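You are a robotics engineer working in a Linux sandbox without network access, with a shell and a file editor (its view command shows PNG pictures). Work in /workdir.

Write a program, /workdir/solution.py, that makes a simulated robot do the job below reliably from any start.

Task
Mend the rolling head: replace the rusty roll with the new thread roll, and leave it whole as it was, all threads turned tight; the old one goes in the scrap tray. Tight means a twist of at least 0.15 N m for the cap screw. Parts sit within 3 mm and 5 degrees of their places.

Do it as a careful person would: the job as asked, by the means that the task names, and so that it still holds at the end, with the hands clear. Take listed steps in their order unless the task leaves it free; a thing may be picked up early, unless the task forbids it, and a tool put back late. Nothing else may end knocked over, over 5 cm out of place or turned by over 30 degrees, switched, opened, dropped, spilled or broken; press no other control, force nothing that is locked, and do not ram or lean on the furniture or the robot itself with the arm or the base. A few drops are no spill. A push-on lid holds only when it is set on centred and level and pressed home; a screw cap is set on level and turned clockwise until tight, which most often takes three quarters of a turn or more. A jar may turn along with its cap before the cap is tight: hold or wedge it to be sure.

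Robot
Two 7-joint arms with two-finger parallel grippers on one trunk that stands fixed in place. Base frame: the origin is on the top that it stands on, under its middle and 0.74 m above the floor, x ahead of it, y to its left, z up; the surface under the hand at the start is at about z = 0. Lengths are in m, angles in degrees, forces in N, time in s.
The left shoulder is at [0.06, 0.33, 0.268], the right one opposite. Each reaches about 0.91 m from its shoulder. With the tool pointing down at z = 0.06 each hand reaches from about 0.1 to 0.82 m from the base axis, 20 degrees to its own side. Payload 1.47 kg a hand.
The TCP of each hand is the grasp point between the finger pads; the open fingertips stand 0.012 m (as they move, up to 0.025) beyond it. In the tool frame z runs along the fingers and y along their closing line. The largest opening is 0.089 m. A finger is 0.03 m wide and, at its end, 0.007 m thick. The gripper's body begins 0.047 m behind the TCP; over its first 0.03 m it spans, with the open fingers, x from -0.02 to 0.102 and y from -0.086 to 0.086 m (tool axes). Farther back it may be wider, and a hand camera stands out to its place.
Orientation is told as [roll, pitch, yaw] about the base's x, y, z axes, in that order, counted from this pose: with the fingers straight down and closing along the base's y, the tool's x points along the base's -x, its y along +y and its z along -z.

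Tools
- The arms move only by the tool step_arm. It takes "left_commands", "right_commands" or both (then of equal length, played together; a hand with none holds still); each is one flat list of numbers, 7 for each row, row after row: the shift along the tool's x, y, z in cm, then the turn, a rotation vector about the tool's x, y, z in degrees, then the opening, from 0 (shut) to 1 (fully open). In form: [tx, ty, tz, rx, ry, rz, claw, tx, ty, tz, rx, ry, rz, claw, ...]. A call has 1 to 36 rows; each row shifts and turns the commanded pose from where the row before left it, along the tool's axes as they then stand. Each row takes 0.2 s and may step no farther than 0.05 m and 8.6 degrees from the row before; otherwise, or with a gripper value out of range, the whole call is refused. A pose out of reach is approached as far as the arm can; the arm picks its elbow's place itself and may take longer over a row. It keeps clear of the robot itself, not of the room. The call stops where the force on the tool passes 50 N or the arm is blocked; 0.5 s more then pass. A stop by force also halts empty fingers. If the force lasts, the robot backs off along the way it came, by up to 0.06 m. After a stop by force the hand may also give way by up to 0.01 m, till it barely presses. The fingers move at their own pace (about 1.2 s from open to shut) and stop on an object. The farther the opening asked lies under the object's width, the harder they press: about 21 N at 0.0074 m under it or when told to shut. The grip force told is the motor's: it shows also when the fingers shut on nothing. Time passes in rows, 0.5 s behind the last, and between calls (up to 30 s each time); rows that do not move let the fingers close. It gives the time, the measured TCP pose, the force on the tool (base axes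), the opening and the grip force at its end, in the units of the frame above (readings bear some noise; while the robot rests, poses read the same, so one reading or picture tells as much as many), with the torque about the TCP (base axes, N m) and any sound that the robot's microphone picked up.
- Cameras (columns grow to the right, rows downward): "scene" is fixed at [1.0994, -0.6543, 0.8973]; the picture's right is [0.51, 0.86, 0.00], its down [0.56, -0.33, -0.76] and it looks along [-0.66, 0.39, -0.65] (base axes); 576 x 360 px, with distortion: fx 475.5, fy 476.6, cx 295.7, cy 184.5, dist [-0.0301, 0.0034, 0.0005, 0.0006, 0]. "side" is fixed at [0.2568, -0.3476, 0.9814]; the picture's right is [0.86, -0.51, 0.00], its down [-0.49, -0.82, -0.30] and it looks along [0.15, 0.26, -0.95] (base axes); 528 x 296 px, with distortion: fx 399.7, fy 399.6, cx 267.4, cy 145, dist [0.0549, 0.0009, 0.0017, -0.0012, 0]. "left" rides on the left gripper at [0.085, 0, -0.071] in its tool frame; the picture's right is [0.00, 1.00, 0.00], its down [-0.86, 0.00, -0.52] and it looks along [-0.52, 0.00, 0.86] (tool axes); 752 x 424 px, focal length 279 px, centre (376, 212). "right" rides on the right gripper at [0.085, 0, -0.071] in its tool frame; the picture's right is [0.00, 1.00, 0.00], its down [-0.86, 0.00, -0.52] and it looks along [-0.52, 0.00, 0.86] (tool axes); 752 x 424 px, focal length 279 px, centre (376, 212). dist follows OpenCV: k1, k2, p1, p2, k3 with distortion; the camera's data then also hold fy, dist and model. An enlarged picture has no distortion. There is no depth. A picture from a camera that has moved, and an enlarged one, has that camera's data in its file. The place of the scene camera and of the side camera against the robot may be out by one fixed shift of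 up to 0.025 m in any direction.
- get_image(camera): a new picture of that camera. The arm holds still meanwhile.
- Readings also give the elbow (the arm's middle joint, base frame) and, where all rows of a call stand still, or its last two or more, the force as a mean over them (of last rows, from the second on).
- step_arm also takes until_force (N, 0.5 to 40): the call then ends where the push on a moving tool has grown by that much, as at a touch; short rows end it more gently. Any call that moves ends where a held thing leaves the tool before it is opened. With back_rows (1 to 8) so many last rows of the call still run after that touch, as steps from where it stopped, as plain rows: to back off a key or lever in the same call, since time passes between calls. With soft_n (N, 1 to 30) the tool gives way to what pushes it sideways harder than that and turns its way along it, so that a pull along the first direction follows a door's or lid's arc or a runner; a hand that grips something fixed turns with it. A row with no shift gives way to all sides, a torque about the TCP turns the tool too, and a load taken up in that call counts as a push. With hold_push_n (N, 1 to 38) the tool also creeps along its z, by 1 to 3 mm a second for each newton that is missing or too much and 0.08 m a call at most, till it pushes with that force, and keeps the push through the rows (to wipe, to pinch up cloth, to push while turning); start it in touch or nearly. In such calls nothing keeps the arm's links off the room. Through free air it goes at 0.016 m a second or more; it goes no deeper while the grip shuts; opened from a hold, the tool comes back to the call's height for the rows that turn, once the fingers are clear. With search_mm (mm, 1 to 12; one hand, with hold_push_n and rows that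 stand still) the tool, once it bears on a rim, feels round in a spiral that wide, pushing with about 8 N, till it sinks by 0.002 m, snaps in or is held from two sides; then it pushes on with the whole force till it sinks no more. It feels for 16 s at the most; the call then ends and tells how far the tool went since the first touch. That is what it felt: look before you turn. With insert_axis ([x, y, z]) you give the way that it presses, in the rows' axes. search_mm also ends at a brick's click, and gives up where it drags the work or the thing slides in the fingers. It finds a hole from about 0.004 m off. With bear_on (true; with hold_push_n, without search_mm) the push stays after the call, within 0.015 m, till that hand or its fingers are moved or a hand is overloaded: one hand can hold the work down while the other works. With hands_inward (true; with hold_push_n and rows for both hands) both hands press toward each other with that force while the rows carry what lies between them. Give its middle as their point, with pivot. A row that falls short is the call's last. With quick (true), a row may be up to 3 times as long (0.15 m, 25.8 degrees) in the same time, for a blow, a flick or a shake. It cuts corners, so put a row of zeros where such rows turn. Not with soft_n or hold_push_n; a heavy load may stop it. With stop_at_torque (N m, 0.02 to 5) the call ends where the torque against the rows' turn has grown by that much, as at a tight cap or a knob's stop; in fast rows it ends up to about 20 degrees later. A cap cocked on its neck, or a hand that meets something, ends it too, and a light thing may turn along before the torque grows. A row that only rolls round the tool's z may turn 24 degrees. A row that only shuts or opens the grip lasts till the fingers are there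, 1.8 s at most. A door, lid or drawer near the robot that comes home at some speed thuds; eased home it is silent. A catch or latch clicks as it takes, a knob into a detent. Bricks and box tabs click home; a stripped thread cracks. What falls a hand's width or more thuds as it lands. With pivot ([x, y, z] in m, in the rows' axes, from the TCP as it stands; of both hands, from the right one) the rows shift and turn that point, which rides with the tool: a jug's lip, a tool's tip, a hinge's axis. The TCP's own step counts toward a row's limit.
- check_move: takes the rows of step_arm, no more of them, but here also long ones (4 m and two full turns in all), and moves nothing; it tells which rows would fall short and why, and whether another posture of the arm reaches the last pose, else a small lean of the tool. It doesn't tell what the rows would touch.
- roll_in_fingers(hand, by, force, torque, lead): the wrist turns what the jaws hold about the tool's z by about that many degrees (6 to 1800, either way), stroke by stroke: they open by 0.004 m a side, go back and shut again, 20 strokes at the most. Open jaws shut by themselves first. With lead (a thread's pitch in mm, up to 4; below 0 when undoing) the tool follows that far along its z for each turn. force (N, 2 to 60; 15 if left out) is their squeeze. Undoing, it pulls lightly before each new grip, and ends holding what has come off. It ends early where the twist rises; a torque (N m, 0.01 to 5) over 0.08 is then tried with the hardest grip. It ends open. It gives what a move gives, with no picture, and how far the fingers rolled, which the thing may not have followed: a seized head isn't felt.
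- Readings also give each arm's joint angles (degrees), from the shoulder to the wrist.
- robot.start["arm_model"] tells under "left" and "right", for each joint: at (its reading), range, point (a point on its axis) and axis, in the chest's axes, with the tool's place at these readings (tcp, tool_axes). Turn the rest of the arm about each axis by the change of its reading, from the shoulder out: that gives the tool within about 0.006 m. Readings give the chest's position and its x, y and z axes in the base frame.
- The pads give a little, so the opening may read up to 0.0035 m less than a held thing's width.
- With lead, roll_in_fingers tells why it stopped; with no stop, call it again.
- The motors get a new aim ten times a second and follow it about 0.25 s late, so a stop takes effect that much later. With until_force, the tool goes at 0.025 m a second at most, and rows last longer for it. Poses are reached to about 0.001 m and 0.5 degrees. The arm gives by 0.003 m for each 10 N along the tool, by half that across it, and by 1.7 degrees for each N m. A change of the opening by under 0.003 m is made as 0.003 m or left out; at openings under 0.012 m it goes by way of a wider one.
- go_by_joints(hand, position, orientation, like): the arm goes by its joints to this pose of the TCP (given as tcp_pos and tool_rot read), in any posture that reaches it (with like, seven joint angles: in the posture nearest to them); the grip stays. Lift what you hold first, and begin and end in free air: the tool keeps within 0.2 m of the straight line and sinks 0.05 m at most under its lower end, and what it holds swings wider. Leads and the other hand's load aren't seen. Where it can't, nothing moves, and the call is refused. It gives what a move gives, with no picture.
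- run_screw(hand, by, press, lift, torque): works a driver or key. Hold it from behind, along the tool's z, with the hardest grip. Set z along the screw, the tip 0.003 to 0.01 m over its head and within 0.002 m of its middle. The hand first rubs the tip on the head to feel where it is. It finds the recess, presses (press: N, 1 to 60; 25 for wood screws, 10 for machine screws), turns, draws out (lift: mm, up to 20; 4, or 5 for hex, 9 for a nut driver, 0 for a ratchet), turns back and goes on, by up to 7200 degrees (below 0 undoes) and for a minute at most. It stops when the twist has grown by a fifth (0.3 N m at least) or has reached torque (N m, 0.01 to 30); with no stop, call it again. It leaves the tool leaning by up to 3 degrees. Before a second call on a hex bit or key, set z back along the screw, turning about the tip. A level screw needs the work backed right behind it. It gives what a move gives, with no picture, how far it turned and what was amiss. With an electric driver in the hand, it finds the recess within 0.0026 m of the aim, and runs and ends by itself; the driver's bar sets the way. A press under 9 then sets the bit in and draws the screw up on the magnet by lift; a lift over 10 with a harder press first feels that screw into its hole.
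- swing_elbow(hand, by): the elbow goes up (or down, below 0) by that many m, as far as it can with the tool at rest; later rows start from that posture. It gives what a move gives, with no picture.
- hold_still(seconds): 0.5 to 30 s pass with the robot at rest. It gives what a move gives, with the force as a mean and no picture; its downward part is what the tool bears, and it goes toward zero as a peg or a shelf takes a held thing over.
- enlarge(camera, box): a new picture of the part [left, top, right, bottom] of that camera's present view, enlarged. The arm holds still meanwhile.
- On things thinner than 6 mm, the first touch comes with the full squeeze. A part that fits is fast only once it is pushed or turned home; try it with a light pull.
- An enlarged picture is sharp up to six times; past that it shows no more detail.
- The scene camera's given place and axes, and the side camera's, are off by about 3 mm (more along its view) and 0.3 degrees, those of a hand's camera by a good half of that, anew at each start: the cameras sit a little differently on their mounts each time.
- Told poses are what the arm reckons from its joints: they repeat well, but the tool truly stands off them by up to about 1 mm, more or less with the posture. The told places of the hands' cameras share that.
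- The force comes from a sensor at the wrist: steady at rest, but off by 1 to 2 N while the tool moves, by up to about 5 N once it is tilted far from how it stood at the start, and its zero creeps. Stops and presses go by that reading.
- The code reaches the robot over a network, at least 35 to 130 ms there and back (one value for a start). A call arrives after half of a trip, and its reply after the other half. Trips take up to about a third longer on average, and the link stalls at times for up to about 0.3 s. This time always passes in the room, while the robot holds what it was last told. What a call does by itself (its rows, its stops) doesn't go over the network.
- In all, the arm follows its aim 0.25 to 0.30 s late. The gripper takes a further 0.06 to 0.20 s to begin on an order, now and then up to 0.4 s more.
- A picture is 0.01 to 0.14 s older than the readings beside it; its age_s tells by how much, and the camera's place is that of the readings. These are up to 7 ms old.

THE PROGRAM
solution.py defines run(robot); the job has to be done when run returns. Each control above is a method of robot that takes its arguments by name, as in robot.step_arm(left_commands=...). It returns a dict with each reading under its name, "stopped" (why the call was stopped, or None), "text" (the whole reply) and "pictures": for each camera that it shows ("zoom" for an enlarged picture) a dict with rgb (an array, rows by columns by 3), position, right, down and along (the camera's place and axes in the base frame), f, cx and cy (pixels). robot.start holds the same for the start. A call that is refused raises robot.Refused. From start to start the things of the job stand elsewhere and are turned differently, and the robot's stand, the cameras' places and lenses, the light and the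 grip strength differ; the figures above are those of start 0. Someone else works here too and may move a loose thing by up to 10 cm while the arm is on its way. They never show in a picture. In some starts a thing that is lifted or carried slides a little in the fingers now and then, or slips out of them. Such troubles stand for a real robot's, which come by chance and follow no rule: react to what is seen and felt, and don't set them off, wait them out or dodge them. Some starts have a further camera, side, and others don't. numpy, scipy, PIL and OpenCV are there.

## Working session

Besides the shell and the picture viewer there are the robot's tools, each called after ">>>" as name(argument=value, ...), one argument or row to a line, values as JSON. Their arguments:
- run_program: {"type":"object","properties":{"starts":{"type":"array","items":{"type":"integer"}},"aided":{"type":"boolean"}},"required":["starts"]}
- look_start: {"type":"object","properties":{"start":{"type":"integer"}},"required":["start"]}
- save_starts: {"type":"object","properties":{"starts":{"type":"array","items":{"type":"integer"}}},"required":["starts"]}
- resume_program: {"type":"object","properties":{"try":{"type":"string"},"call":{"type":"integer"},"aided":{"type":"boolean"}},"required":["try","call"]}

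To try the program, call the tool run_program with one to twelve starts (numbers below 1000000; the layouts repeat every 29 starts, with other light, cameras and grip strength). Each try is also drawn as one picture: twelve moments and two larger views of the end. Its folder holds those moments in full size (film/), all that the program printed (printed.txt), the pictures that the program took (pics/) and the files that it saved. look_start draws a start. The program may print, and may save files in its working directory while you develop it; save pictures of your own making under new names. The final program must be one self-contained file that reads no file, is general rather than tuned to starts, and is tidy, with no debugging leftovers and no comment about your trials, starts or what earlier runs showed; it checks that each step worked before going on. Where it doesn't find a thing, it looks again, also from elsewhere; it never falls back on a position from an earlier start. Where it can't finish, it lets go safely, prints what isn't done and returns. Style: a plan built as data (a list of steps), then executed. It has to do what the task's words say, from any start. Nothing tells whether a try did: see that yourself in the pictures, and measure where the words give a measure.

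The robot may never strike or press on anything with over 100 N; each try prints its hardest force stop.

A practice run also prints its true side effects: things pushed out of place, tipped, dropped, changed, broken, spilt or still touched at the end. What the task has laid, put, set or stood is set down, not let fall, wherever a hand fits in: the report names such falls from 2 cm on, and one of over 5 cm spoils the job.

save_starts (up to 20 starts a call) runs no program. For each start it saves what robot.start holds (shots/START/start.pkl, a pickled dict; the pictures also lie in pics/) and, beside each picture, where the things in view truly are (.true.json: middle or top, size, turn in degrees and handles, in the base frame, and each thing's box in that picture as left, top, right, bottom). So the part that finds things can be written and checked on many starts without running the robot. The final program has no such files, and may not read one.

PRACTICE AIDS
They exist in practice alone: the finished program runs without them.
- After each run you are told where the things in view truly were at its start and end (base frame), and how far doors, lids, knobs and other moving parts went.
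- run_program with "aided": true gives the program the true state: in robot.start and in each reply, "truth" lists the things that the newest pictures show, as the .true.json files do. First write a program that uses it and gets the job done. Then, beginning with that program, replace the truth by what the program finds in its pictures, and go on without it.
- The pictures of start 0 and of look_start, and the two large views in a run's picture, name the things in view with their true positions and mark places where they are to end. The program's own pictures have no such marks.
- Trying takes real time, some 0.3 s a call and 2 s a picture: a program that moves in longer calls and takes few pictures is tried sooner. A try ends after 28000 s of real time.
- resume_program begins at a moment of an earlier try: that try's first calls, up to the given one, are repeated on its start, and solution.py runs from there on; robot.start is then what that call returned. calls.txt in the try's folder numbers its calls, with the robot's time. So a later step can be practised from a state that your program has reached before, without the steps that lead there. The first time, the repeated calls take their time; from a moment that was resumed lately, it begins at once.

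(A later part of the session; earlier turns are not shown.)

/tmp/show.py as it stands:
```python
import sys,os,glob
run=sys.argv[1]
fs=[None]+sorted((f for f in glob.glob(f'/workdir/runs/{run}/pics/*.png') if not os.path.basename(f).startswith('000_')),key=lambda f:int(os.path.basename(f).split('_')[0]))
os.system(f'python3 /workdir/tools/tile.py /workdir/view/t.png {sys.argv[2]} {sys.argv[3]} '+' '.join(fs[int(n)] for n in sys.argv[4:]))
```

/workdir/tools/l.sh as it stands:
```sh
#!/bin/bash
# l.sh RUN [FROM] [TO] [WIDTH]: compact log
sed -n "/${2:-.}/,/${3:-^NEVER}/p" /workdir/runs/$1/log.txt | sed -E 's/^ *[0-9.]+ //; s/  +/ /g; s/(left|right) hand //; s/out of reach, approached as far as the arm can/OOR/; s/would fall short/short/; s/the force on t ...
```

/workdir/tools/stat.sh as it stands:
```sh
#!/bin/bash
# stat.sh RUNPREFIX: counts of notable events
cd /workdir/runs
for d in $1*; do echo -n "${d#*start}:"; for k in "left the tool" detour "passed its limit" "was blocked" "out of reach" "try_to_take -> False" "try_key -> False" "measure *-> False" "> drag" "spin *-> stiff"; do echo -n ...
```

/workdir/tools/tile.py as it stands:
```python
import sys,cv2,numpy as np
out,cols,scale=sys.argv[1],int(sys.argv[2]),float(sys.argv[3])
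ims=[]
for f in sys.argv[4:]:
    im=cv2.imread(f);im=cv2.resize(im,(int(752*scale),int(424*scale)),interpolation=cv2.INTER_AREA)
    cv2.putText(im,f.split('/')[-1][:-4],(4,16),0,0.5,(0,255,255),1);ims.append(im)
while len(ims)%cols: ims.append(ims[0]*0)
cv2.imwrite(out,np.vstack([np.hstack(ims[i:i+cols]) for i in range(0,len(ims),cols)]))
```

>>> run_program(
  starts=[1036,1037,1038,1039,1040,1041,1042,1043,1044,1045,1046,1047],
)

```text
start 1036: the program ran to its end; ended at 1224 s after 564 calls; force stops 0; side effects: none; picture: runs/070_start1036/film.png
truly, at the start (base frame, m): thread roll middle [0.484, -0.202, 0.013], turned 44.0 degrees; thread roll middle [0.383, -0.22, 0.057], turned -45.0 degrees; bronze thrust washer middle [0.383, -0.22, 0.073], turned -45.0 degrees; thread roll middle [0.346, -0.182, 0.057], turned -45.0 degrees; bronze thrust washer middle [0.346, -0.182, 0.073], turned -45.0 degrees; front plate middle [0.348, -0.218, 0.089], turned -45.0 degrees; cap screw middle [0.332, -0.234, 0.082], turned -45.0 degrees; cap screw middle [0.383, -0.22, 0.082], turned -45.0 degrees; cap screw middle [0.346, -0.182, 0.082], turned -45.0 degrees; rusty roll middle [0.332, -0.234, 0.057], turned -45.0 degrees; scrap tray top [0.205, -0.085, 0.004], turned 79.0 degrees; leaflet middle [0.593, -0.026, 0.133], turned -45.0 degrees; tee handled hex key middle [0.52, -0.336, 0.058], turned -45.0 degrees; scrap tray middle [0.205, -0.085, 0.015], turned 79.0 degrees
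truly, at the end (base frame, m): thread roll middle [0.332, -0.234, 0.057], turned 103.0 degrees; thread roll middle [0.383, -0.22, 0.057], turned -45.0 degrees; bronze thrust washer middle [0.383, -0.22, 0.073], turned -45.0 degrees; thread roll middle [0.346, -0.182, 0.057], turned -45.0 degrees; bronze thrust washer middle [0.346, -0.182, 0.073], turned -45.0 degrees; front plate middle [0.348, -0.218, 0.089], turned -45.0 degrees; cap screw middle [0.332, -0.234, 0.082], turned -14.0 degrees; cap screw middle [0.383, -0.22, 0.082], turned -29.0 degrees; cap screw middle [0.346, -0.182, 0.082], turned -20.0 degrees; rusty roll middle [0.206, -0.083, 0.017], turned 79.0 degrees; scrap tray top [0.205, -0.085, 0.004], turned 79.0 degrees
The rolling head is mended.

start 1037: the program ran to its end; ended at 1086 s after 496 calls; force stops 0; side effects: none; picture: runs/070_start1037/film.png
truly, at the start (base frame, m): thread roll middle [0.207, 0.233, 0.013], turned 64.0 degrees; bronze thrust washer middle [0.296, 0.199, 0.073], turned -135.0 degrees; thread roll middle [0.31, 0.147, 0.057], turned -135.0 degrees; bronze thrust washer middle [0.31, 0.147, 0.073], turned -135.0 degrees; thread roll middle [0.348, 0.185, 0.057], turned -135.0 degrees; bronze thrust washer middle [0.348, 0.185, 0.073], turned -135.0 degrees; front plate middle [0.313, 0.182, 0.089], turned -135.0 degrees; cap screw middle [0.296, 0.199, 0.082], turned -135.0 degrees; cap screw middle [0.31, 0.147, 0.082], turned -135.0 degrees; cap screw middle [0.348, 0.185, 0.082], turned -135.0 degrees; rusty roll middle [0.296, 0.199, 0.057], turned -135.0 degrees; scrap tray top [0.272, 0.414, 0.004], turned -64.0 degrees; tee handled hex key middle [0.194, 0.011, 0.058],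 turned -135.0 degrees; leaflet middle [0.455, -0.018, 0.133], turned -152.0 degrees; scrap tray middle [0.272, 0.414, 0.015], turned -64.0 degrees
truly, at the end (base frame, m): thread roll middle [0.297, 0.199, 0.057], turned 22.0 degrees; bronze thrust washer middle [0.297, 0.199, 0.073], turned -120.0 degrees; thread roll middle [0.31, 0.147, 0.057], turned -135.0 degrees; bronze thrust washer middle [0.31, 0.147, 0.073], turned -135.0 degrees; thread roll middle [0.348, 0.185, 0.057], turned -135.0 degrees; bronze thrust washer middle [0.348, 0.185, 0.073], turned -135.0 degrees; front plate middle [0.313, 0.182, 0.089], turned -135.0 degrees; cap screw middle [0.296, 0.199, 0.082], turned -101.0 degrees; cap screw middle [0.31, 0.147, 0.082], turned -92.0 degrees; cap screw middle [0.348, 0.185, 0.082], turned -98.0 degrees; rusty roll middle [0.273, 0.414, 0.017], turned -66.0 degrees; scrap tray top [0.272, 0.414, 0.004], turned -64.0 degrees
The rolling head is mended.

start 1038: the program ran to its end; ended at 1030 s after 466 calls; force stops 0; side effects: none; picture: runs/070_start1038/film.png
truly, at the start (base frame, m): thread roll middle [0.073, -0.122, 0.013], turned 68.0 degrees; bronze thrust washer middle [0.169, -0.15, 0.073], turned -90.0 degrees; thread roll middle [0.215, -0.177, 0.057], turned -90.0 degrees; bronze thrust washer middle [0.215, -0.177, 0.073], turned -90.0 degrees; thread roll middle [0.215, -0.123, 0.057], turned -90.0 degrees; front plate middle [0.192, -0.15, 0.089], turned -90.0 degrees; cap screw middle [0.169, -0.15, 0.082], turned -90.0 degrees; cap screw middle [0.216, -0.177, 0.082], turned -90.0 degrees; cap screw middle [0.215, -0.123, 0.082], turned -90.0 degrees; rusty roll middle [0.169, -0.15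, 0.057], turned -90.0 degrees; scrap tray top [0.189, 0.069, 0.004], turned -99.0 degrees; leaflet middle [0.502, -0.075, 0.133], turned -91.0 degrees; tee handled hex key middle [0.23, -0.355, 0.058], turned -90.0 degrees; scrap tray middle [0.189, 0.069, 0.015], turned -99.0 degrees
truly, at the end (base frame, m): thread roll middle [0.169, -0.15, 0.057], turned 71.0 degrees; bronze thrust washer middle [0.169, -0.15, 0.073], turned 120.0 degrees; thread roll middle [0.215, -0.177, 0.057], turned -90.0 degrees; bronze thrust washer middle [0.215, -0.177, 0.073], turned -90.0 degrees; thread roll middle [0.215, -0.123, 0.057], turned -90.0 degrees; bronze thrust washer middle [0.215, -0.123, 0.073], turned -90.0 degrees; front plate middle [0.192, -0.15, 0.089], turned -90.0 degrees; cap screw middle [0.169, -0.15, 0.082], turned -90.0 degrees; cap screw middle [0.216, -0.177, 0.082], turned -94.0 degrees; cap screw middle [0.216, -0.123, 0.082], turned -92.0 degrees; rusty roll middle [0.189, 0.07, 0.017], turned -99.0 degrees; scrap tray top [0.189, 0.069, 0.004], turned -99.0 degrees
The rolling head is mended.

start 1039: the program ran to its end; ended at 1112 s after 511 calls; force stops 0; side effects: none; picture: runs/070_start1039/film.png
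truly, at the start (base frame, m): thread roll middle [0.239, -0.168, 0.013], turned -75.0 degrees; bronze thrust washer middle [0.367, -0.199, 0.073], turned -45.0 degrees; thread roll middle [0.419, -0.185, 0.057], turned -45.0 degrees; bronze thrust washer middle [0.419, -0.185, 0.073], turned -45.0 degrees; thread roll middle [0.381, -0.147, 0.057], turned -45.0 degrees; bronze thrust washer middle [0.381, -0.147, 0.073], turned -45.0 degrees; front plate middle [0.383, -0.182, 0.089], turned -45.0 degrees; cap screw middle [0.367, -0.199, 0.082], turned -45.0 degrees; cap screw middle [0.419, -0.185, 0.082], turned -45.0 degrees; cap screw middle [0.381, -0.147, 0.082], turned -45.0 degrees; rusty roll middle [0.367, -0.199, 0.057], turned -45.0 degrees; scrap tray top [0.264, -0.025, 0.004], turned 125.0 degrees; tee handled hex key middle [0.555, -0.301, 0.058], turned -45.0 degrees; scrap tray middle [0.264, -0.025, 0.015], turned 125.0 degrees; leaflet middle [0.604, -0.015, 0.133], turned -41.0 degrees
truly, at the end (base frame, m): thread roll middle [0.367, -0.199, 0.057], turned 142.0 degrees; bronze thrust washer middle [0.367, -0.199, 0.073], turned -44.0 degrees; thread roll middle [0.419, -0.185, 0.057], turned -45.0 degrees; bronze thrust washer middle [0.419, -0.185, 0.073], turned -45.0 degrees; thread roll middle [0.381, -0.147, 0.057], turned -45.0 degrees; bronze thrust washer middle [0.381, -0.147, 0.073], turned -45.0 degrees; front plate middle [0.383, -0.182, 0.089], turned -45.0 degrees; cap screw middle [0.367, -0.199, 0.082], turned -22.0 degrees; cap screw middle [0.419, -0.185, 0.082], turned -34.0 degrees; cap screw middle [0.381, -0.147, 0.082], turned -27.0 degrees; rusty roll middle [0.264, -0.025, 0.017], turned -54.0 degrees; scrap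 tray top [0.264, -0.025, 0.004], turned 125.0 degrees
The rolling head is mended.

start 1040: the program ran to its end; ended at 1052 s after 458 calls; force stops 0; side effects: none; picture: runs/070_start1040/film.png
truly, at the start (base frame, m): thread roll middle [0.341, -0.324, 0.013], turned 49.0 degrees; bronze thrust washer middle [0.367, -0.199, 0.073], turned -45.0 degrees; thread roll middle [0.419, -0.185, 0.057], turned -45.0 degrees; bronze thrust washer middle [0.419, -0.185, 0.073], turned -45.0 degrees; thread roll middle [0.381, -0.147, 0.057], turned -45.0 degrees; bronze thrust washer middle [0.381, -0.147, 0.073], turned -45.0 degrees; front plate middle [0.383, -0.182, 0.089], turned -45.0 degrees; cap screw middle [0.367, -0.199, 0.082], turned -45.0 degrees; cap screw middle [0.419, -0.185, 0.082], turned -45.0 degrees; cap screw middle [0.381, -0.147, 0.082], turned -45.0 degrees; rusty roll middle [0.367, -0.199, 0.057], turned -45.0 degrees; scrap tray top [0.252, 0.031, 0.004], turned -48.0 degrees; tee handled hex key middle [0.555, -0.301, 0.058], turned -45.0 degrees; leaflet middle [0.638, -0.032, 0.133], turned -48.0 degrees; scrap tray middle [0.252, 0.031, 0.015], turned -48.0 degrees
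truly, at the end (base frame, m): thread roll middle [0.367, -0.199, 0.057], turned -177.0 degrees; thread roll middle [0.419, -0.185, 0.057], turned -45.0 degrees; bronze thrust washer middle [0.419, -0.185, 0.073], turned -45.0 degrees; thread roll middle [0.381, -0.147, 0.057], turned -45.0 degrees; bronze thrust washer middle [0.381, -0.147, 0.073], turned -45.0 degrees; front plate middle [0.384, -0.182, 0.089], turned -45.0 degrees; cap screw middle [0.367, -0.199, 0.082], turned -10.0 degrees; cap screw middle [0.419, -0.185, 0.082], turned -12.0 degrees; cap screw middle [0.381, -0.147, 0.082], turned -16.0 degrees; rusty roll middle [0.252, 0.033, 0.017], turned -47.0 degrees; scrap tray top [0.252, 0.031, 0.004], turned -48.0 degrees
The rolling head is mended.

start 1041: the program ran to its end; ended at 1089 s after 478 calls; force stops 0; side effects: none; picture: runs/070_start1041/film.png
truly, at the start (base frame, m): thread roll middle [0.262, 0.252, 0.013], turned -74.0 degrees; bronze thrust washer middle [0.226, 0.057, 0.073], turned -135.0 degrees; thread roll middle [0.239, 0.005, 0.057], turned -135.0 degrees; bronze thrust washer middle [0.239, 0.005, 0.073], turned -135.0 degrees; thread roll middle [0.277, 0.043, 0.057], turned -135.0 degrees; bronze thrust washer middle [0.277, 0.043, 0.073], turned -135.0 degrees; front plate middle [0.242, 0.041, 0.089], turned -135.0 degrees; cap screw middle [0.226, 0.057, 0.082], turned -135.0 degrees; cap screw middle [0.239, 0.005, 0.082], turned -135.0 degrees; cap screw middle [0.277, 0.043, 0.082], turned -135.0 degrees; rusty roll middle [0.226, 0.057, 0.057], turned -135.0 degrees; scrap tray top [0.427, 0.117, 0.004], turned -148.0 degrees; leaflet middle [0.532, -0.086, 0.133], turned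 -127.0 degrees; tee handled hex key middle [0.124, -0.131, 0.058], turned -135.0 degrees; scrap tray middle [0.427, 0.117, 0.015], turned -148.0 degrees
truly, at the end (base frame, m): thread roll middle [0.225, 0.058, 0.057], turned -97.0 degrees; bronze thrust washer middle [0.226, 0.057, 0.073], turned -135.0 degrees; thread roll middle [0.239, 0.005, 0.057], turned -135.0 degrees; bronze thrust washer middle [0.239, 0.005, 0.073], turned -135.0 degrees; thread roll middle [0.277, 0.043, 0.057], turned -135.0 degrees; bronze thrust washer middle [0.277, 0.043, 0.073], turned -135.0 degrees; front plate middle [0.242, 0.04, 0.089], turned -135.0 degrees; cap screw middle [0.226, 0.057, 0.082], turned -91.0 degrees; cap screw middle [0.239, 0.005, 0.082], turned -95.0 degrees; cap screw middle [0.277, 0.043, 0.082], turned -91.0 degrees; rusty roll middle [0.43, 0.116, 0.017], turned 33.0 degrees; scrap tray top [0.427, 0.117, 0.004], turned -148.0 degrees
The rolling head is mended.

start 1042: the program ran to its end; ended at 1026 s after 458 calls; force stops 0; side effects: none; picture: runs/070_start1042/film.png
truly, at the start (base frame, m): thread roll middle [0.41, -0.051, 0.013], turned 6.0 degrees; bronze thrust washer middle [0.367, -0.199, 0.073], turned -45.0 degrees; thread roll middle [0.419, -0.185, 0.057], turned -45.0 degrees; bronze thrust washer middle [0.419, -0.185, 0.073], turned -45.0 degrees; thread roll middle [0.381, -0.147, 0.057], turned -45.0 degrees; bronze thrust washer middle [0.381, -0.147, 0.073], turned -45.0 degrees; front plate middle [0.383, -0.182, 0.089], turned -45.0 degrees; cap screw middle [0.367, -0.199, 0.082], turned -45.0 degrees; cap screw middle [0.419, -0.185, 0.082], turned -45.0 degrees; cap screw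 middle [0.381, -0.147, 0.082], turned -45.0 degrees; rusty roll middle [0.367, -0.199, 0.057], turned -45.0 degrees; scrap tray top [0.234, -0.07, 0.004], turned -68.0 degrees; tee handled hex key middle [0.555, -0.301, 0.058], turned -45.0 degrees; leaflet middle [0.59, 0.039, 0.133], turned -43.0 degrees; scrap tray middle [0.234, -0.07, 0.015], turned -68.0 degrees
truly, at the end (base frame, m): thread roll middle [0.367, -0.199, 0.057], turned -7.0 degrees; bronze thrust washer middle [0.367, -0.199, 0.073], turned -45.0 degrees; thread roll middle [0.419, -0.185, 0.057], turned -45.0 degrees; bronze thrust washer middle [0.419, -0.185, 0.073], turned -45.0 degrees; thread roll middle [0.381, -0.147, 0.057], turned -45.0 degrees; bronze thrust washer middle [0.381, -0.147, 0.073], turned -45.0 degrees; front plate middle [0.384, -0.182, 0.089], turned -45.0 degrees; cap screw middle [0.367, -0.199, 0.082], turned -13.0 degrees; cap screw middle [0.419, -0.185, 0.082], turned -19.0 degrees; cap screw middle [0.381, -0.147, 0.082], turned -18.0 degrees; rusty roll middle [0.235, -0.068, 0.017], turned 115.0 degrees; scrap tray top [0.234, -0.07, 0.004], turned -68.0 degrees
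The rolling head is mended.

start 1043: the program ran to its end; ended at 1068 s after 463 calls; force stops 0; side effects: none; picture: runs/070_start1043/film.png
truly, at the start (base frame, m): thread roll middle [0.326, 0.288, 0.013], turned 2.0 degrees; bronze thrust washer middle [0.226, 0.057, 0.073], turned -135.0 degrees; thread roll middle [0.239, 0.005, 0.057], turned -135.0 degrees; thread roll middle [0.277, 0.043, 0.057], turned -135.0 degrees; bronze thrust washer middle [0.277, 0.043, 0.073], turned -135.0 degrees; front plate middle [0.242, 0.041, 0.089], turned -135.0 degrees; cap screw middle [0.226, 0.057, 0.082], turned -135.0 degrees; cap screw middle [0.239, 0.005, 0.082], turned -135.0 degrees; cap screw middle [0.277, 0.043, 0.082], turned -135.0 degrees; rusty roll middle [0.226, 0.057, 0.057], turned -135.0 degrees; scrap tray top [0.458, 0.182, 0.004], turned 7.0 degrees; leaflet middle [0.549, -0.072, 0.133], turned -136.0 degrees; scrap tray middle [0.458, 0.182, 0.015], turned 7.0 degrees; tee handled hex key middle [0.124, -0.131, 0.058], turned -135.0 degrees
truly, at the end (base frame, m): thread roll middle [0.226, 0.058, 0.057], turned -34.0 degrees; bronze thrust washer middle [0.225, 0.057, 0.073], turned -135.0 degrees; thread roll middle [0.239, 0.005, 0.057], turned -135.0 degrees; bronze thrust washer middle [0.239, 0.005, 0.073], turned -135.0 degrees; thread roll middle [0.277, 0.043, 0.057], turned -135.0 degrees; bronze thrust washer middle [0.277, 0.043, 0.073], turned -135.0 degrees; front plate middle [0.242, 0.041, 0.089], turned -135.0 degrees; cap screw middle [0.226, 0.057, 0.082], turned -98.0 degrees; cap screw middle [0.239, 0.005, 0.082], turned -105.0 degrees; cap screw middle [0.277, 0.043, 0.082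], turned -108.0 degrees; rusty roll middle [0.459, 0.182, 0.017], turned -173.0 degrees; scrap tray top [0.458, 0.182, 0.004], turned 7.0 degrees
The rolling head is mended.

start 1044: the program ran to its end; ended at 1095 s after 498 calls; force stops 0; side effects: none; picture: runs/070_start1044/film.png
truly, at the start (base frame, m): thread roll middle [0.233, -0.257, 0.013], turned 141.0 degrees; bronze thrust washer middle [0.367, -0.199, 0.073], turned -45.0 degrees; thread roll middle [0.419, -0.185, 0.057], turned -45.0 degrees; bronze thrust washer middle [0.419, -0.185, 0.073], turned -45.0 degrees; thread roll middle [0.381, -0.147, 0.057], turned -45.0 degrees; bronze thrust washer middle [0.381, -0.147, 0.073], turned -45.0 degrees; front plate middle [0.383, -0.182, 0.089], turned -45.0 degrees; cap screw middle [0.367, -0.199, 0.082], turned -45.0 degrees; cap screw middle [0.419, -0.185, 0.082], turned -45.0 degrees; cap screw middle [0.381, -0.147, 0.082], turned -45.0 degrees; rusty roll middle [0.367, -0.199, 0.057], turned -45.0 degrees; scrap tray top [0.226, -0.005, 0.004], turned -47.0 degrees; leaflet middle [0.615, -0.003, 0.133], turned -54.0 degrees; tee handled hex key middle [0.555, -0.301, 0.058], turned -45.0 degrees; scrap tray middle [0.226, -0.005, 0.015], turned -47.0 degrees
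truly, at the end (base frame, m): thread roll middle [0.367, -0.199, 0.057], turned 38.0 degrees; bronze thrust washer middle [0.367, -0.198, 0.073], turned -30.0 degrees; thread roll middle [0.419, -0.185, 0.057], turned -45.0 degrees; bronze thrust washer middle [0.419, -0.185, 0.073], turned -45.0 degrees; thread roll middle [0.381, -0.147, 0.057], turned -45.0 degrees; bronze thrust washer middle [0.381, -0.147, 0.073], turned -45.0 degrees; front plate middle [0.384, -0.183, 0.089], turned -45.0 degrees; cap screw middle [0.367, -0.199, 0.082], turned -14.0 degrees; cap screw middle [0.419, -0.185, 0.082], turned -23.0 degrees; cap screw middle [0.381, -0.147, 0.082], turned -21.0 degrees; rusty roll middle [0.225, -0.003, 0.017], turned -47.0 degrees; scrap tray top [0.226, -0.005, 0.004], turned -47.0 degrees
The rolling head is mended.

start 1045: the program ran to its end; ended at 1088 s after 458 calls; force stops 0; side effects: none; picture: runs/070_start1045/film.png
truly, at the start (base frame, m): thread roll middle [0.284, -0.291, 0.013], turned 11.0 degrees; bronze thrust washer middle [0.367, -0.199, 0.073], turned -45.0 degrees; thread roll middle [0.419, -0.185, 0.057], turned -45.0 degrees; bronze thrust washer middle [0.419, -0.185, 0.073], turned -45.0 degrees; thread roll middle [0.381, -0.147, 0.057], turned -45.0 degrees; bronze thrust washer middle [0.381, -0.147, 0.073], turned -45.0 degrees; front plate middle [0.383, -0.182, 0.089], turned -45.0 degrees; cap screw middle [0.367, -0.199, 0.082], turned -45.0 degrees; cap screw middle [0.419, -0.185, 0.082], turned -45.0 degrees; cap screw middle [0.381, -0.147, 0.082], turned -45.0 degrees; rusty roll middle [0.367, -0.199, 0.057], turned -45.0 degrees; scrap tray top [0.275, -0.078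, 0.004], turned -145.0 degrees; scrap tray middle [0.275, -0.078, 0.015], turned -145.0 degrees; leaflet middle [0.567, 0.018, 0.133], turned -47.0 degrees
truly, at the end (base frame, m): thread roll middle [0.367, -0.199, 0.057], turned -178.0 degrees; bronze thrust washer middle [0.367, -0.199, 0.073], turned -30.0 degrees; thread roll middle [0.419, -0.185, 0.057], turned -45.0 degrees; bronze thrust washer middle [0.419, -0.185, 0.073], turned -45.0 degrees; thread roll middle [0.381, -0.147, 0.057], turned -45.0 degrees; bronze thrust washer middle [0.381, -0.147, 0.073], turned -45.0 degrees; front plate middle [0.383, -0.182, 0.089], turned -45.0 degrees; cap screw middle [0.367, -0.199, 0.082], turned -10.0 degrees; cap screw middle [0.419, -0.185, 0.082], turned -14.0 degrees; cap screw middle [0.381, -0.147, 0.082], turned -16.0 degrees; rusty roll middle [0.275, -0.077, 0.017], turned 35.0 degrees; scrap tray top [0.275, -0.078, 0.004], turned -145.0 degrees
The rolling head is mended.

start 1046: the program ran to its end; ended at 1113 s after 481 calls; force stops 0; side effects: none; picture: runs/070_start1046/film.png
truly, at the start (base frame, m): thread roll middle [0.217, 0.326, 0.013], turned -120.0 degrees; bronze thrust washer middle [0.296, 0.128, 0.073], turned -135.0 degrees; thread roll middle [0.31, 0.076, 0.057], turned -135.0 degrees; thread roll middle [0.348, 0.114, 0.057], turned -135.0 degrees; bronze thrust washer middle [0.348, 0.114, 0.073], turned -135.0 degrees; front plate middle [0.313, 0.111, 0.089], turned -135.0 degrees; cap screw middle [0.296, 0.128, 0.082], turned -135.0 degrees; cap screw middle [0.31, 0.076, 0.082], turned -135.0 degrees; cap screw middle [0.348, 0.114, 0.082], turned -135.0 degrees; rusty roll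 middle [0.296, 0.128, 0.057], turned -135.0 degrees; scrap tray top [0.443, 0.287, 0.004], turned -162.0 degrees; leaflet middle [0.574, 0.0, 0.133], turned -135.0 degrees; tee handled hex key middle [0.194, -0.06, 0.058], turned -135.0 degrees; scrap tray middle [0.443, 0.287, 0.015], turned -162.0 degrees
truly, at the end (base frame, m): thread roll middle [0.297, 0.128, 0.057], turned -162.0 degrees; bronze thrust washer middle [0.296, 0.128, 0.073], turned -135.0 degrees; thread roll middle [0.31, 0.076, 0.057], turned -135.0 degrees; bronze thrust washer middle [0.31, 0.076, 0.073], turned -135.0 degrees; thread roll middle [0.348, 0.114, 0.057], turned -135.0 degrees; bronze thrust washer middle [0.348, 0.114, 0.073], turned -135.0 degrees; front plate middle [0.313, 0.111, 0.089], turned -135.0 degrees; cap screw middle [0.296, 0.128, 0.082], turned -104.0 degrees; cap screw middle [0.31, 0.076, 0.082], turned -104.0 degrees; cap screw middle [0.348, 0.114, 0.082], turned -107.0 degrees; rusty roll middle [0.445, 0.286, 0.017], turned 18.0 degrees; scrap tray top [0.443, 0.287, 0.004], turned -162.0 degrees
The rolling head is mended.

start 1047: the program ran to its end; ended at 1037 s after 454 calls; force stops 0; side effects: none; picture: runs/070_start1047/film.png
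truly, at the start (base frame, m): thread roll middle [0.157, -0.138, 0.013], turned -20.0 degrees; bronze thrust washer middle [0.367, -0.199, 0.073], turned -45.0 degrees; thread roll middle [0.419, -0.185, 0.057], turned -45.0 degrees; bronze thrust washer middle [0.419, -0.185, 0.073], turned -45.0 degrees; thread roll middle [0.381, -0.147, 0.057], turned -45.0 degrees; bronze thrust washer middle [0.381, -0.147, 0.073], turned -45.0 degrees; front plate middle [0.383, -0.182, 0.089], turned -45.0 degrees; cap screw middle [0.367, -0.199, 0.082], turned -45.0 degrees; cap screw middle [0.419, -0.185, 0.082], turned -45.0 degrees; cap screw middle [0.381, -0.147, 0.082], turned -45.0 degrees; rusty roll middle [0.367, -0.199, 0.057], turned -45.0 degrees; scrap tray top [0.242, 0.012, 0.004], turned 136.0 degrees; leaflet middle [0.592, -0.047, 0.133], turned -51.0 degrees; tee handled hex key middle [0.555, -0.301, 0.058], turned -45.0 degrees; scrap tray middle [0.242, 0.012, 0.015], turned 136.0 degrees
truly, at the end (base frame, m): thread roll middle [0.367, -0.199, 0.057], turned -38.0 degrees; bronze thrust washer middle [0.367, -0.199, 0.073], turned -45.0 degrees; thread roll middle [0.419, -0.185, 0.057], turned -45.0 degrees; bronze thrust washer middle [0.419, -0.185, 0.073], turned -45.0 degrees; thread roll middle [0.381, -0.147, 0.057], turned -45.0 degrees; bronze thrust washer middle [0.381, -0.147, 0.073], turned -45.0 degrees; front plate middle [0.384, -0.182, 0.089], turned -45.0 degrees; cap screw middle [0.367, -0.199, 0.082], turned -8.0 degrees; cap screw middle [0.419, -0.185, 0.082], turned -9.0 degrees; cap screw middle [0.381, -0.147, 0.082], turned -9.0 degrees; rusty roll middle [0.241, 0.013, 0.017], turned -45.0 degrees; scrap tray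 top [0.242, 0.012, 0.004], turned 136.0 degrees
The rolling head is mended.
```

```bash
cd /workdir; tools/stat.sh 070; for s in 1036 1039 1044 1037; do echo "--- $s"; tools/l.sh 070_start$s . NEVER 130 | grep -E "==|!|spin ->|fit_rise|search|try_key|False|None|drag" | grep -v -E "check_move|torque grew|spin -> (turning|stiff)|try_key -> True|> try_key|detour" | awk '/==/{h=$0; next} /fit_rise -> (0.00[678]|-?0.000|-?[0-9.]+e-0)/{next} /spin -> free|lower|touch/{next} {if(h){print h; h=""}; print}' | head -n 22; done; grep -h "looks_seated washer" runs/070*/log.txt | awk '{print $NF}' | sort | uniq -c; python3 tools/tile.py view/t.png 2 1.0 $(ls runs/070_start1036/pics/*zoom*.png | tail -n 1) $(ls runs/070_start1040/pics/*zoom*.png | tail -n 1)
```

```text
1036: 1 1 0 0 0 0 0 0 0 1 | tries: key 5 spin 6 lower 6 search 3
1037: 0 0 0 0 0 0 0 0 0 0 | tries: key 3 spin 6 lower 7 search 2
1038: 0 1 0 0 0 0 0 2 0 3 | tries: key 3 spin 6 lower 7 search 2
1039: 0 0 0 0 0 0 0 6 0 1 | tries: key 3 spin 6 lower 7 search 3
1040: 0 0 0 0 0 0 0 0 0 0 | tries: key 3 spin 6 lower 6 search 2
1041: 0 3 0 0 0 0 0 1 0 1 | tries: key 4 spin 6 lower 6 search 2
1042: 0 0 0 0 0 0 0 0 0 0 | tries: key 3 spin 6 lower 6 search 2
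1043: 0 2 0 0 0 0 0 0 0 0 | tries: key 3 spin 6 lower 6 search 2
1044: 0 0 0 0 0 0 0 0 0 0 | tries: key 3 spin 6 lower 7 search 2
1045: 0 0 0 0 0 0 0 0 0 0 | tries: key 3 spin 6 lower 6 search 2
1046: 0 0 0 0 0 0 0 0 0 0 | tries: key 3 spin 6 lower 7 search 2
1047: 0 0 0 0 0 0 0 0 0 0 | tries: key 3 spin 6 lower 6 search 2
--- 1036
#233 == put the washer on
#259 fit_rise -> -0.001279 q0.60 pic44
#383 == tighten cap screw 1
#400 ! step_arm heard: thud | stopped in row 6 (right hand): the held thing left the tool
#402 try_key -> False 
#405 fit_oblong hex_key,[522.4 -336.2 180.0] -> None 
#455 fit_standing key_holder,[522.4 -336.2 0.0],0.008 -> None q0.44 pic67 
#466 fit_standing key_holder,[522.4 -336.2 0.0],0.008 -> None q0.44 pic69 
#504 try_key -> False 
#536 == put the hex key back
#544 fit_standing key_holder,[519.3 -335.1 0.0],0.008 -> None q0.44 pic77 
--- 1039
#202 == put the new roll on
#212 grasp new_roll,342.1,0,0.06 -> False 
#243 measure -> False new roll [-0.3 -0.1 0.6 0.0 0.0] q0.40 pic40
#244 measure -> False new roll [-0.3 -0.1 0.6 0.0 0.0] q0.36 pic41
#248 measure -> False new roll [-0.3 -0.1 0.6 0.0 0.0] q0.30 pic42
#249 measure -> False new roll [-0.3 -0.1 0.6 0.0 0.0] q0.30 pic43
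#252 measure -> False new roll [-0.3 -0.1 0.6 0.0 0.0] q0.35 pic44
#253 measure -> False new roll [-0.3 -0.1 0.6 0.0 0.0] q0.35 pic45
#483 == put the hex key back
#491 fit_standing key_holder,[556.0 -300.3 0.0],0.008 -> None q0.40 pic71 
--- 1044
#28 == measure the head
#37 fit_standing front_plate,[389.0 -175.0 76.0],0.012,(-0.003,0.003,0.003) -> None q0.36 pic12 
#271 == put the washer on
#297 fit_rise -> -0.001141 q0.62 pic49
--- 1037
#269 == put the washer on
#295 fit_rise -> -0.001 q0.62 pic49
     12 True
```

View /workdir/view/t.png

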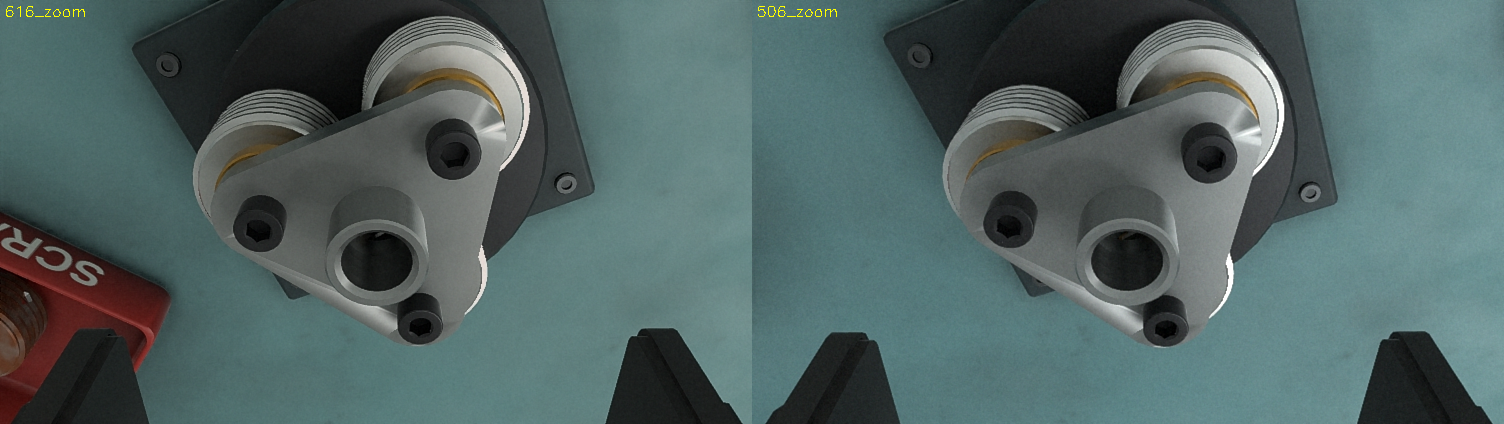

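```bash
cd /workdir; tools/l.sh 070_start1039 "put the new roll" "put the washer" 150; python3 tools/show.py 070_start1039 2 1.0 40 42 44 71; sed -n '/^class Hold/,/^class KeyHold/p' src/f_fit.py
```

```text
#202 == put the new roll on
#203 choose_grip new_roll -> (342.1,0) 
#206 sighting (_),new_roll -> [237.8 -167.3] pic33
#208 fit_standing new_roll,[237.8 -167.3 0.0],0.008 -> P([239.0 -167.4 0.0],0.0) q0.94 pic34 
#210 feel [239.0 -167.4 64.6] miss [-0.6 0.1 0.8] dF [-0.2 0.3 0.4] gap 60.2 elb -0.06
#211 feel [239.0 -167.4 26.6] miss [0.0 -0.6 0.9] dF [-0.2 -0.1 0.2] gap 60.2 elb -0.04
#212 grasp new_roll,342.1,0,0.06 -> False 
#224 fit_lying (_,_,_),new_roll,[239.0 -167.4 13.0] -> P([271.9 -220.8 0.0],110.3) q0.67 pic37 
#225 ! check_move short: row 5, 6 (row 5: joint 2, 4 at its end (1 is at the shoulder); short by 0.007 m and 10.0 degrees; another posture of the arm 
#226 ! check_move short: row 5, 6 (row 5: joint 2, 4 at its end (1 is at the shoulder); short by 0.003 m and 4.0 degrees; another posture of the arm r
#231 choose_grip new_roll -> (21.04,0) 
#235 sighting (_),new_roll -> [271.3 -219.1] pic38
#237 fit_standing new_roll,[271.3 -219.1 0.0],0.008 -> P([272.8 -218.3 -0.0],0.0) q0.89 pic39 
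#239 feel [272.8 -218.3 64.6] miss [-0.2 0.6 -0.2] dF [-0.1 -0.1 -0.4] gap 60.2 elb 0.00
#240 feel [272.8 -218.3 26.6] miss [-0.1 0.2 -0.4] dF [ 0.1 0. -0.2] gap 60.2 elb -0.00
#241 grasp new_roll,21.04,0,0.06 -> True 
#242 feel [272.8 -218.3 41.6] miss [0.0 0.0 0.1] dF [ 0. -0.2 -3. ] gap 46.1 elb -0.00
#242 lift P([272.8 -218.3 -0.0],-159.3),21.04 -> True 
#243 measure -> False new roll [-0.3 -0.1 0.6 0.0 0.0] q0.40 pic40
#244 measure -> False new roll [-0.3 -0.1 0.6 0.0 0.0] q0.36 pic41
#244 > set_aside 
#244 > try_to_set_down [242.0 -162.0 0.0]
#248 measure -> False new roll [-0.3 -0.1 0.6 0.0 0.0] q0.30 pic42
#249 measure -> False new roll [-0.3 -0.1 0.6 0.0 0.0] q0.30 pic43
#251 feel [241.7 -161.8 38.6] miss [-0.2 0.0 -0.1] dF [-0.1 0.1 -0.1] gap 46.1 elb 0.01
#252 measure -> False new roll [-0.3 -0.1 0.6 0.0 0.0] q0.35 pic44
#253 measure -> False new roll [-0.3 -0.1 0.6 0.0 0.0] q0.35 pic45
#254 feel [241.7 -161.8 25.1] miss [-0.1 -0.6 1.7] dF [-0.3 0.6 3.5] gap 46.1 elb 0.01
#254 lower [242.0 -162.0 0.0],-9.7,0.012 -> 0.0001951 
#256 try_to_set_down -> True 
#260 choose_grip new_roll -> (342.7,0) 
#265 sighting (_),new_roll -> [238.7 -162.2] pic46
#267 fit_standing new_roll,[238.7 -162.2 0.0],0.008 -> P([240.5 -162.4 0.0],0.0) q0.94 pic47 
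#269 feel [240.5 -162.4 64.6] miss [0.4 -0.4 0.0] dF [ 0. -0.2 0. ] gap 60.5 elb -0.00
#270 feel [240.5 -162.4 26.6] miss [0.3 0.6 0.1] dF [ 0. -0.3 -0.1] gap 60.5 elb -0.00
#271 grasp new_roll,342.7,0,0.06 -> True 
#272 feel [240.5 -162.4 41.6] miss [-0.3 -0.2 0.3] dF [ 0. -0.5 -2.9] gap 45.4 elb -0.00
#272 lift P([240.5 -162.4 0.0],-9.7),342.7 -> True 
#273 measure -> True new roll [-0.1 0.1 0.8 -0.2 0.0] q0.91 pic48
#277 measure -> True new roll [-0.2 -0.1 0.7 -0.2 0.0] q0.91 pic49
#279 feel [366.9 -198.5 114.7] miss [-0.5 0.1 -0.0] dF [-0.1 -0.1 0. ] gap 45.4 elb 0.02
#280 measure -> True new roll [-0.0 -0.0 1.0 -0.0 0.0] q0.88 pic50
#281 feel [366.7 -198.5 101.0] miss [0.7 0.0 0.1] dF [-0.1 0. 0. ] gap 45.4 elb 0.02
#282 feel [366.7 -198.5 69.5] miss [0.7 0.2 1.3] dF [-1.2 -0.1 3.5] gap 45.4 elb 0.01
#282 lower [366.7 -198.5 44.0],224.8,0.044,0.03 -> -0.0001962 
#287 fit_rise -> 0.0001139 q0.57 pic51
#287 looks_seated new_roll -> True 
#287 == put the washer on
class Hold:
    """How a thing sits in the fingers.

    values are the tool's x, y, z of the middle of its top face, its tilt about the fingers'
    closing line, and its yaw against the tool's.
    """

    thing: Thing
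    values: np.ndarray

    pitches = PITCHES

    @property
    def tilt(self):
        return self.values[3]

    @property
    def spin(self):
        return self.values[4]

    @property
    def length(self):
        return self.thing.height

    @property
    def pitch(self):
        """The tool's pitch that brings the thing the nearest to upright."""
        return np.clip(-self.tilt, *self.pitches)

    @property
    def hang(self):
        """How far the thing may reach below the TCP."""
        return np.linalg.norm(self.pose(self.values)[0]) + 0.01

    def pose(self, values):
        """The middle of the thing's underside, and its axes, in the tool's frame."""
        axes = turn("y", values[..., 3]) @ TOOL_DOWN @ turn("z", values[..., 4])
        return values[..., :3] - self.length * axes[..., 2], axes

    def tool_at(self, foot, yaw):
        """The tool's pose at this yaw that brings the thing's underside down to foot."""
        axes = pointing_down(yaw, self.pitch)
        edge = self.thing.radius * abs(np.sin(np.radians(self.tilt + self.pitch)))
        return foot + edge * UP - axes @ self.pose(self.values)[0], axes

    def measure(self, arm):
        """Take the values from a look at the thing; False if it is not made out."""
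        def pose(values):
            origin, own_axes = self.pose(values)
            return arm.pos + origin @ arm.axes.T, arm.axes @ own_axes

        x, _, z, tilt, spin = self.values
        view = arm.look_closely(arm.pos + arm.axes @ [x, 0, z + 0.012], self.thing.radius + 0.02)
        y_range, spin_range = around(0, 0, 0.0003), around(spin, 0, 1.0 if self.thing.period else 1e-3)
        fits = []
        for x_range, z_range, tilt_range in (
                (around(x, 0.002, 0.001), around(z, 0.002, 0.001), around(tilt, 2, 2)),
                (around(x, 0.012, 0.0015), (z - 0.006, z + 0.024, 0.0015), around(tilt, 42, 3.5))):
            ranges = [x_range, y_range, z_range, tilt_range, spin_range]
            fits.append(match(view, self.thing.edges, pose, ranges))
            if fits[-1][1] > 0.7:
                break
        values, share = max(fits, key=lambda fit: fit[1])
        if share > GOOD_FIT:
            self.values = values
        return share > GOOD_FIT


class KeyHold(Hold):
```

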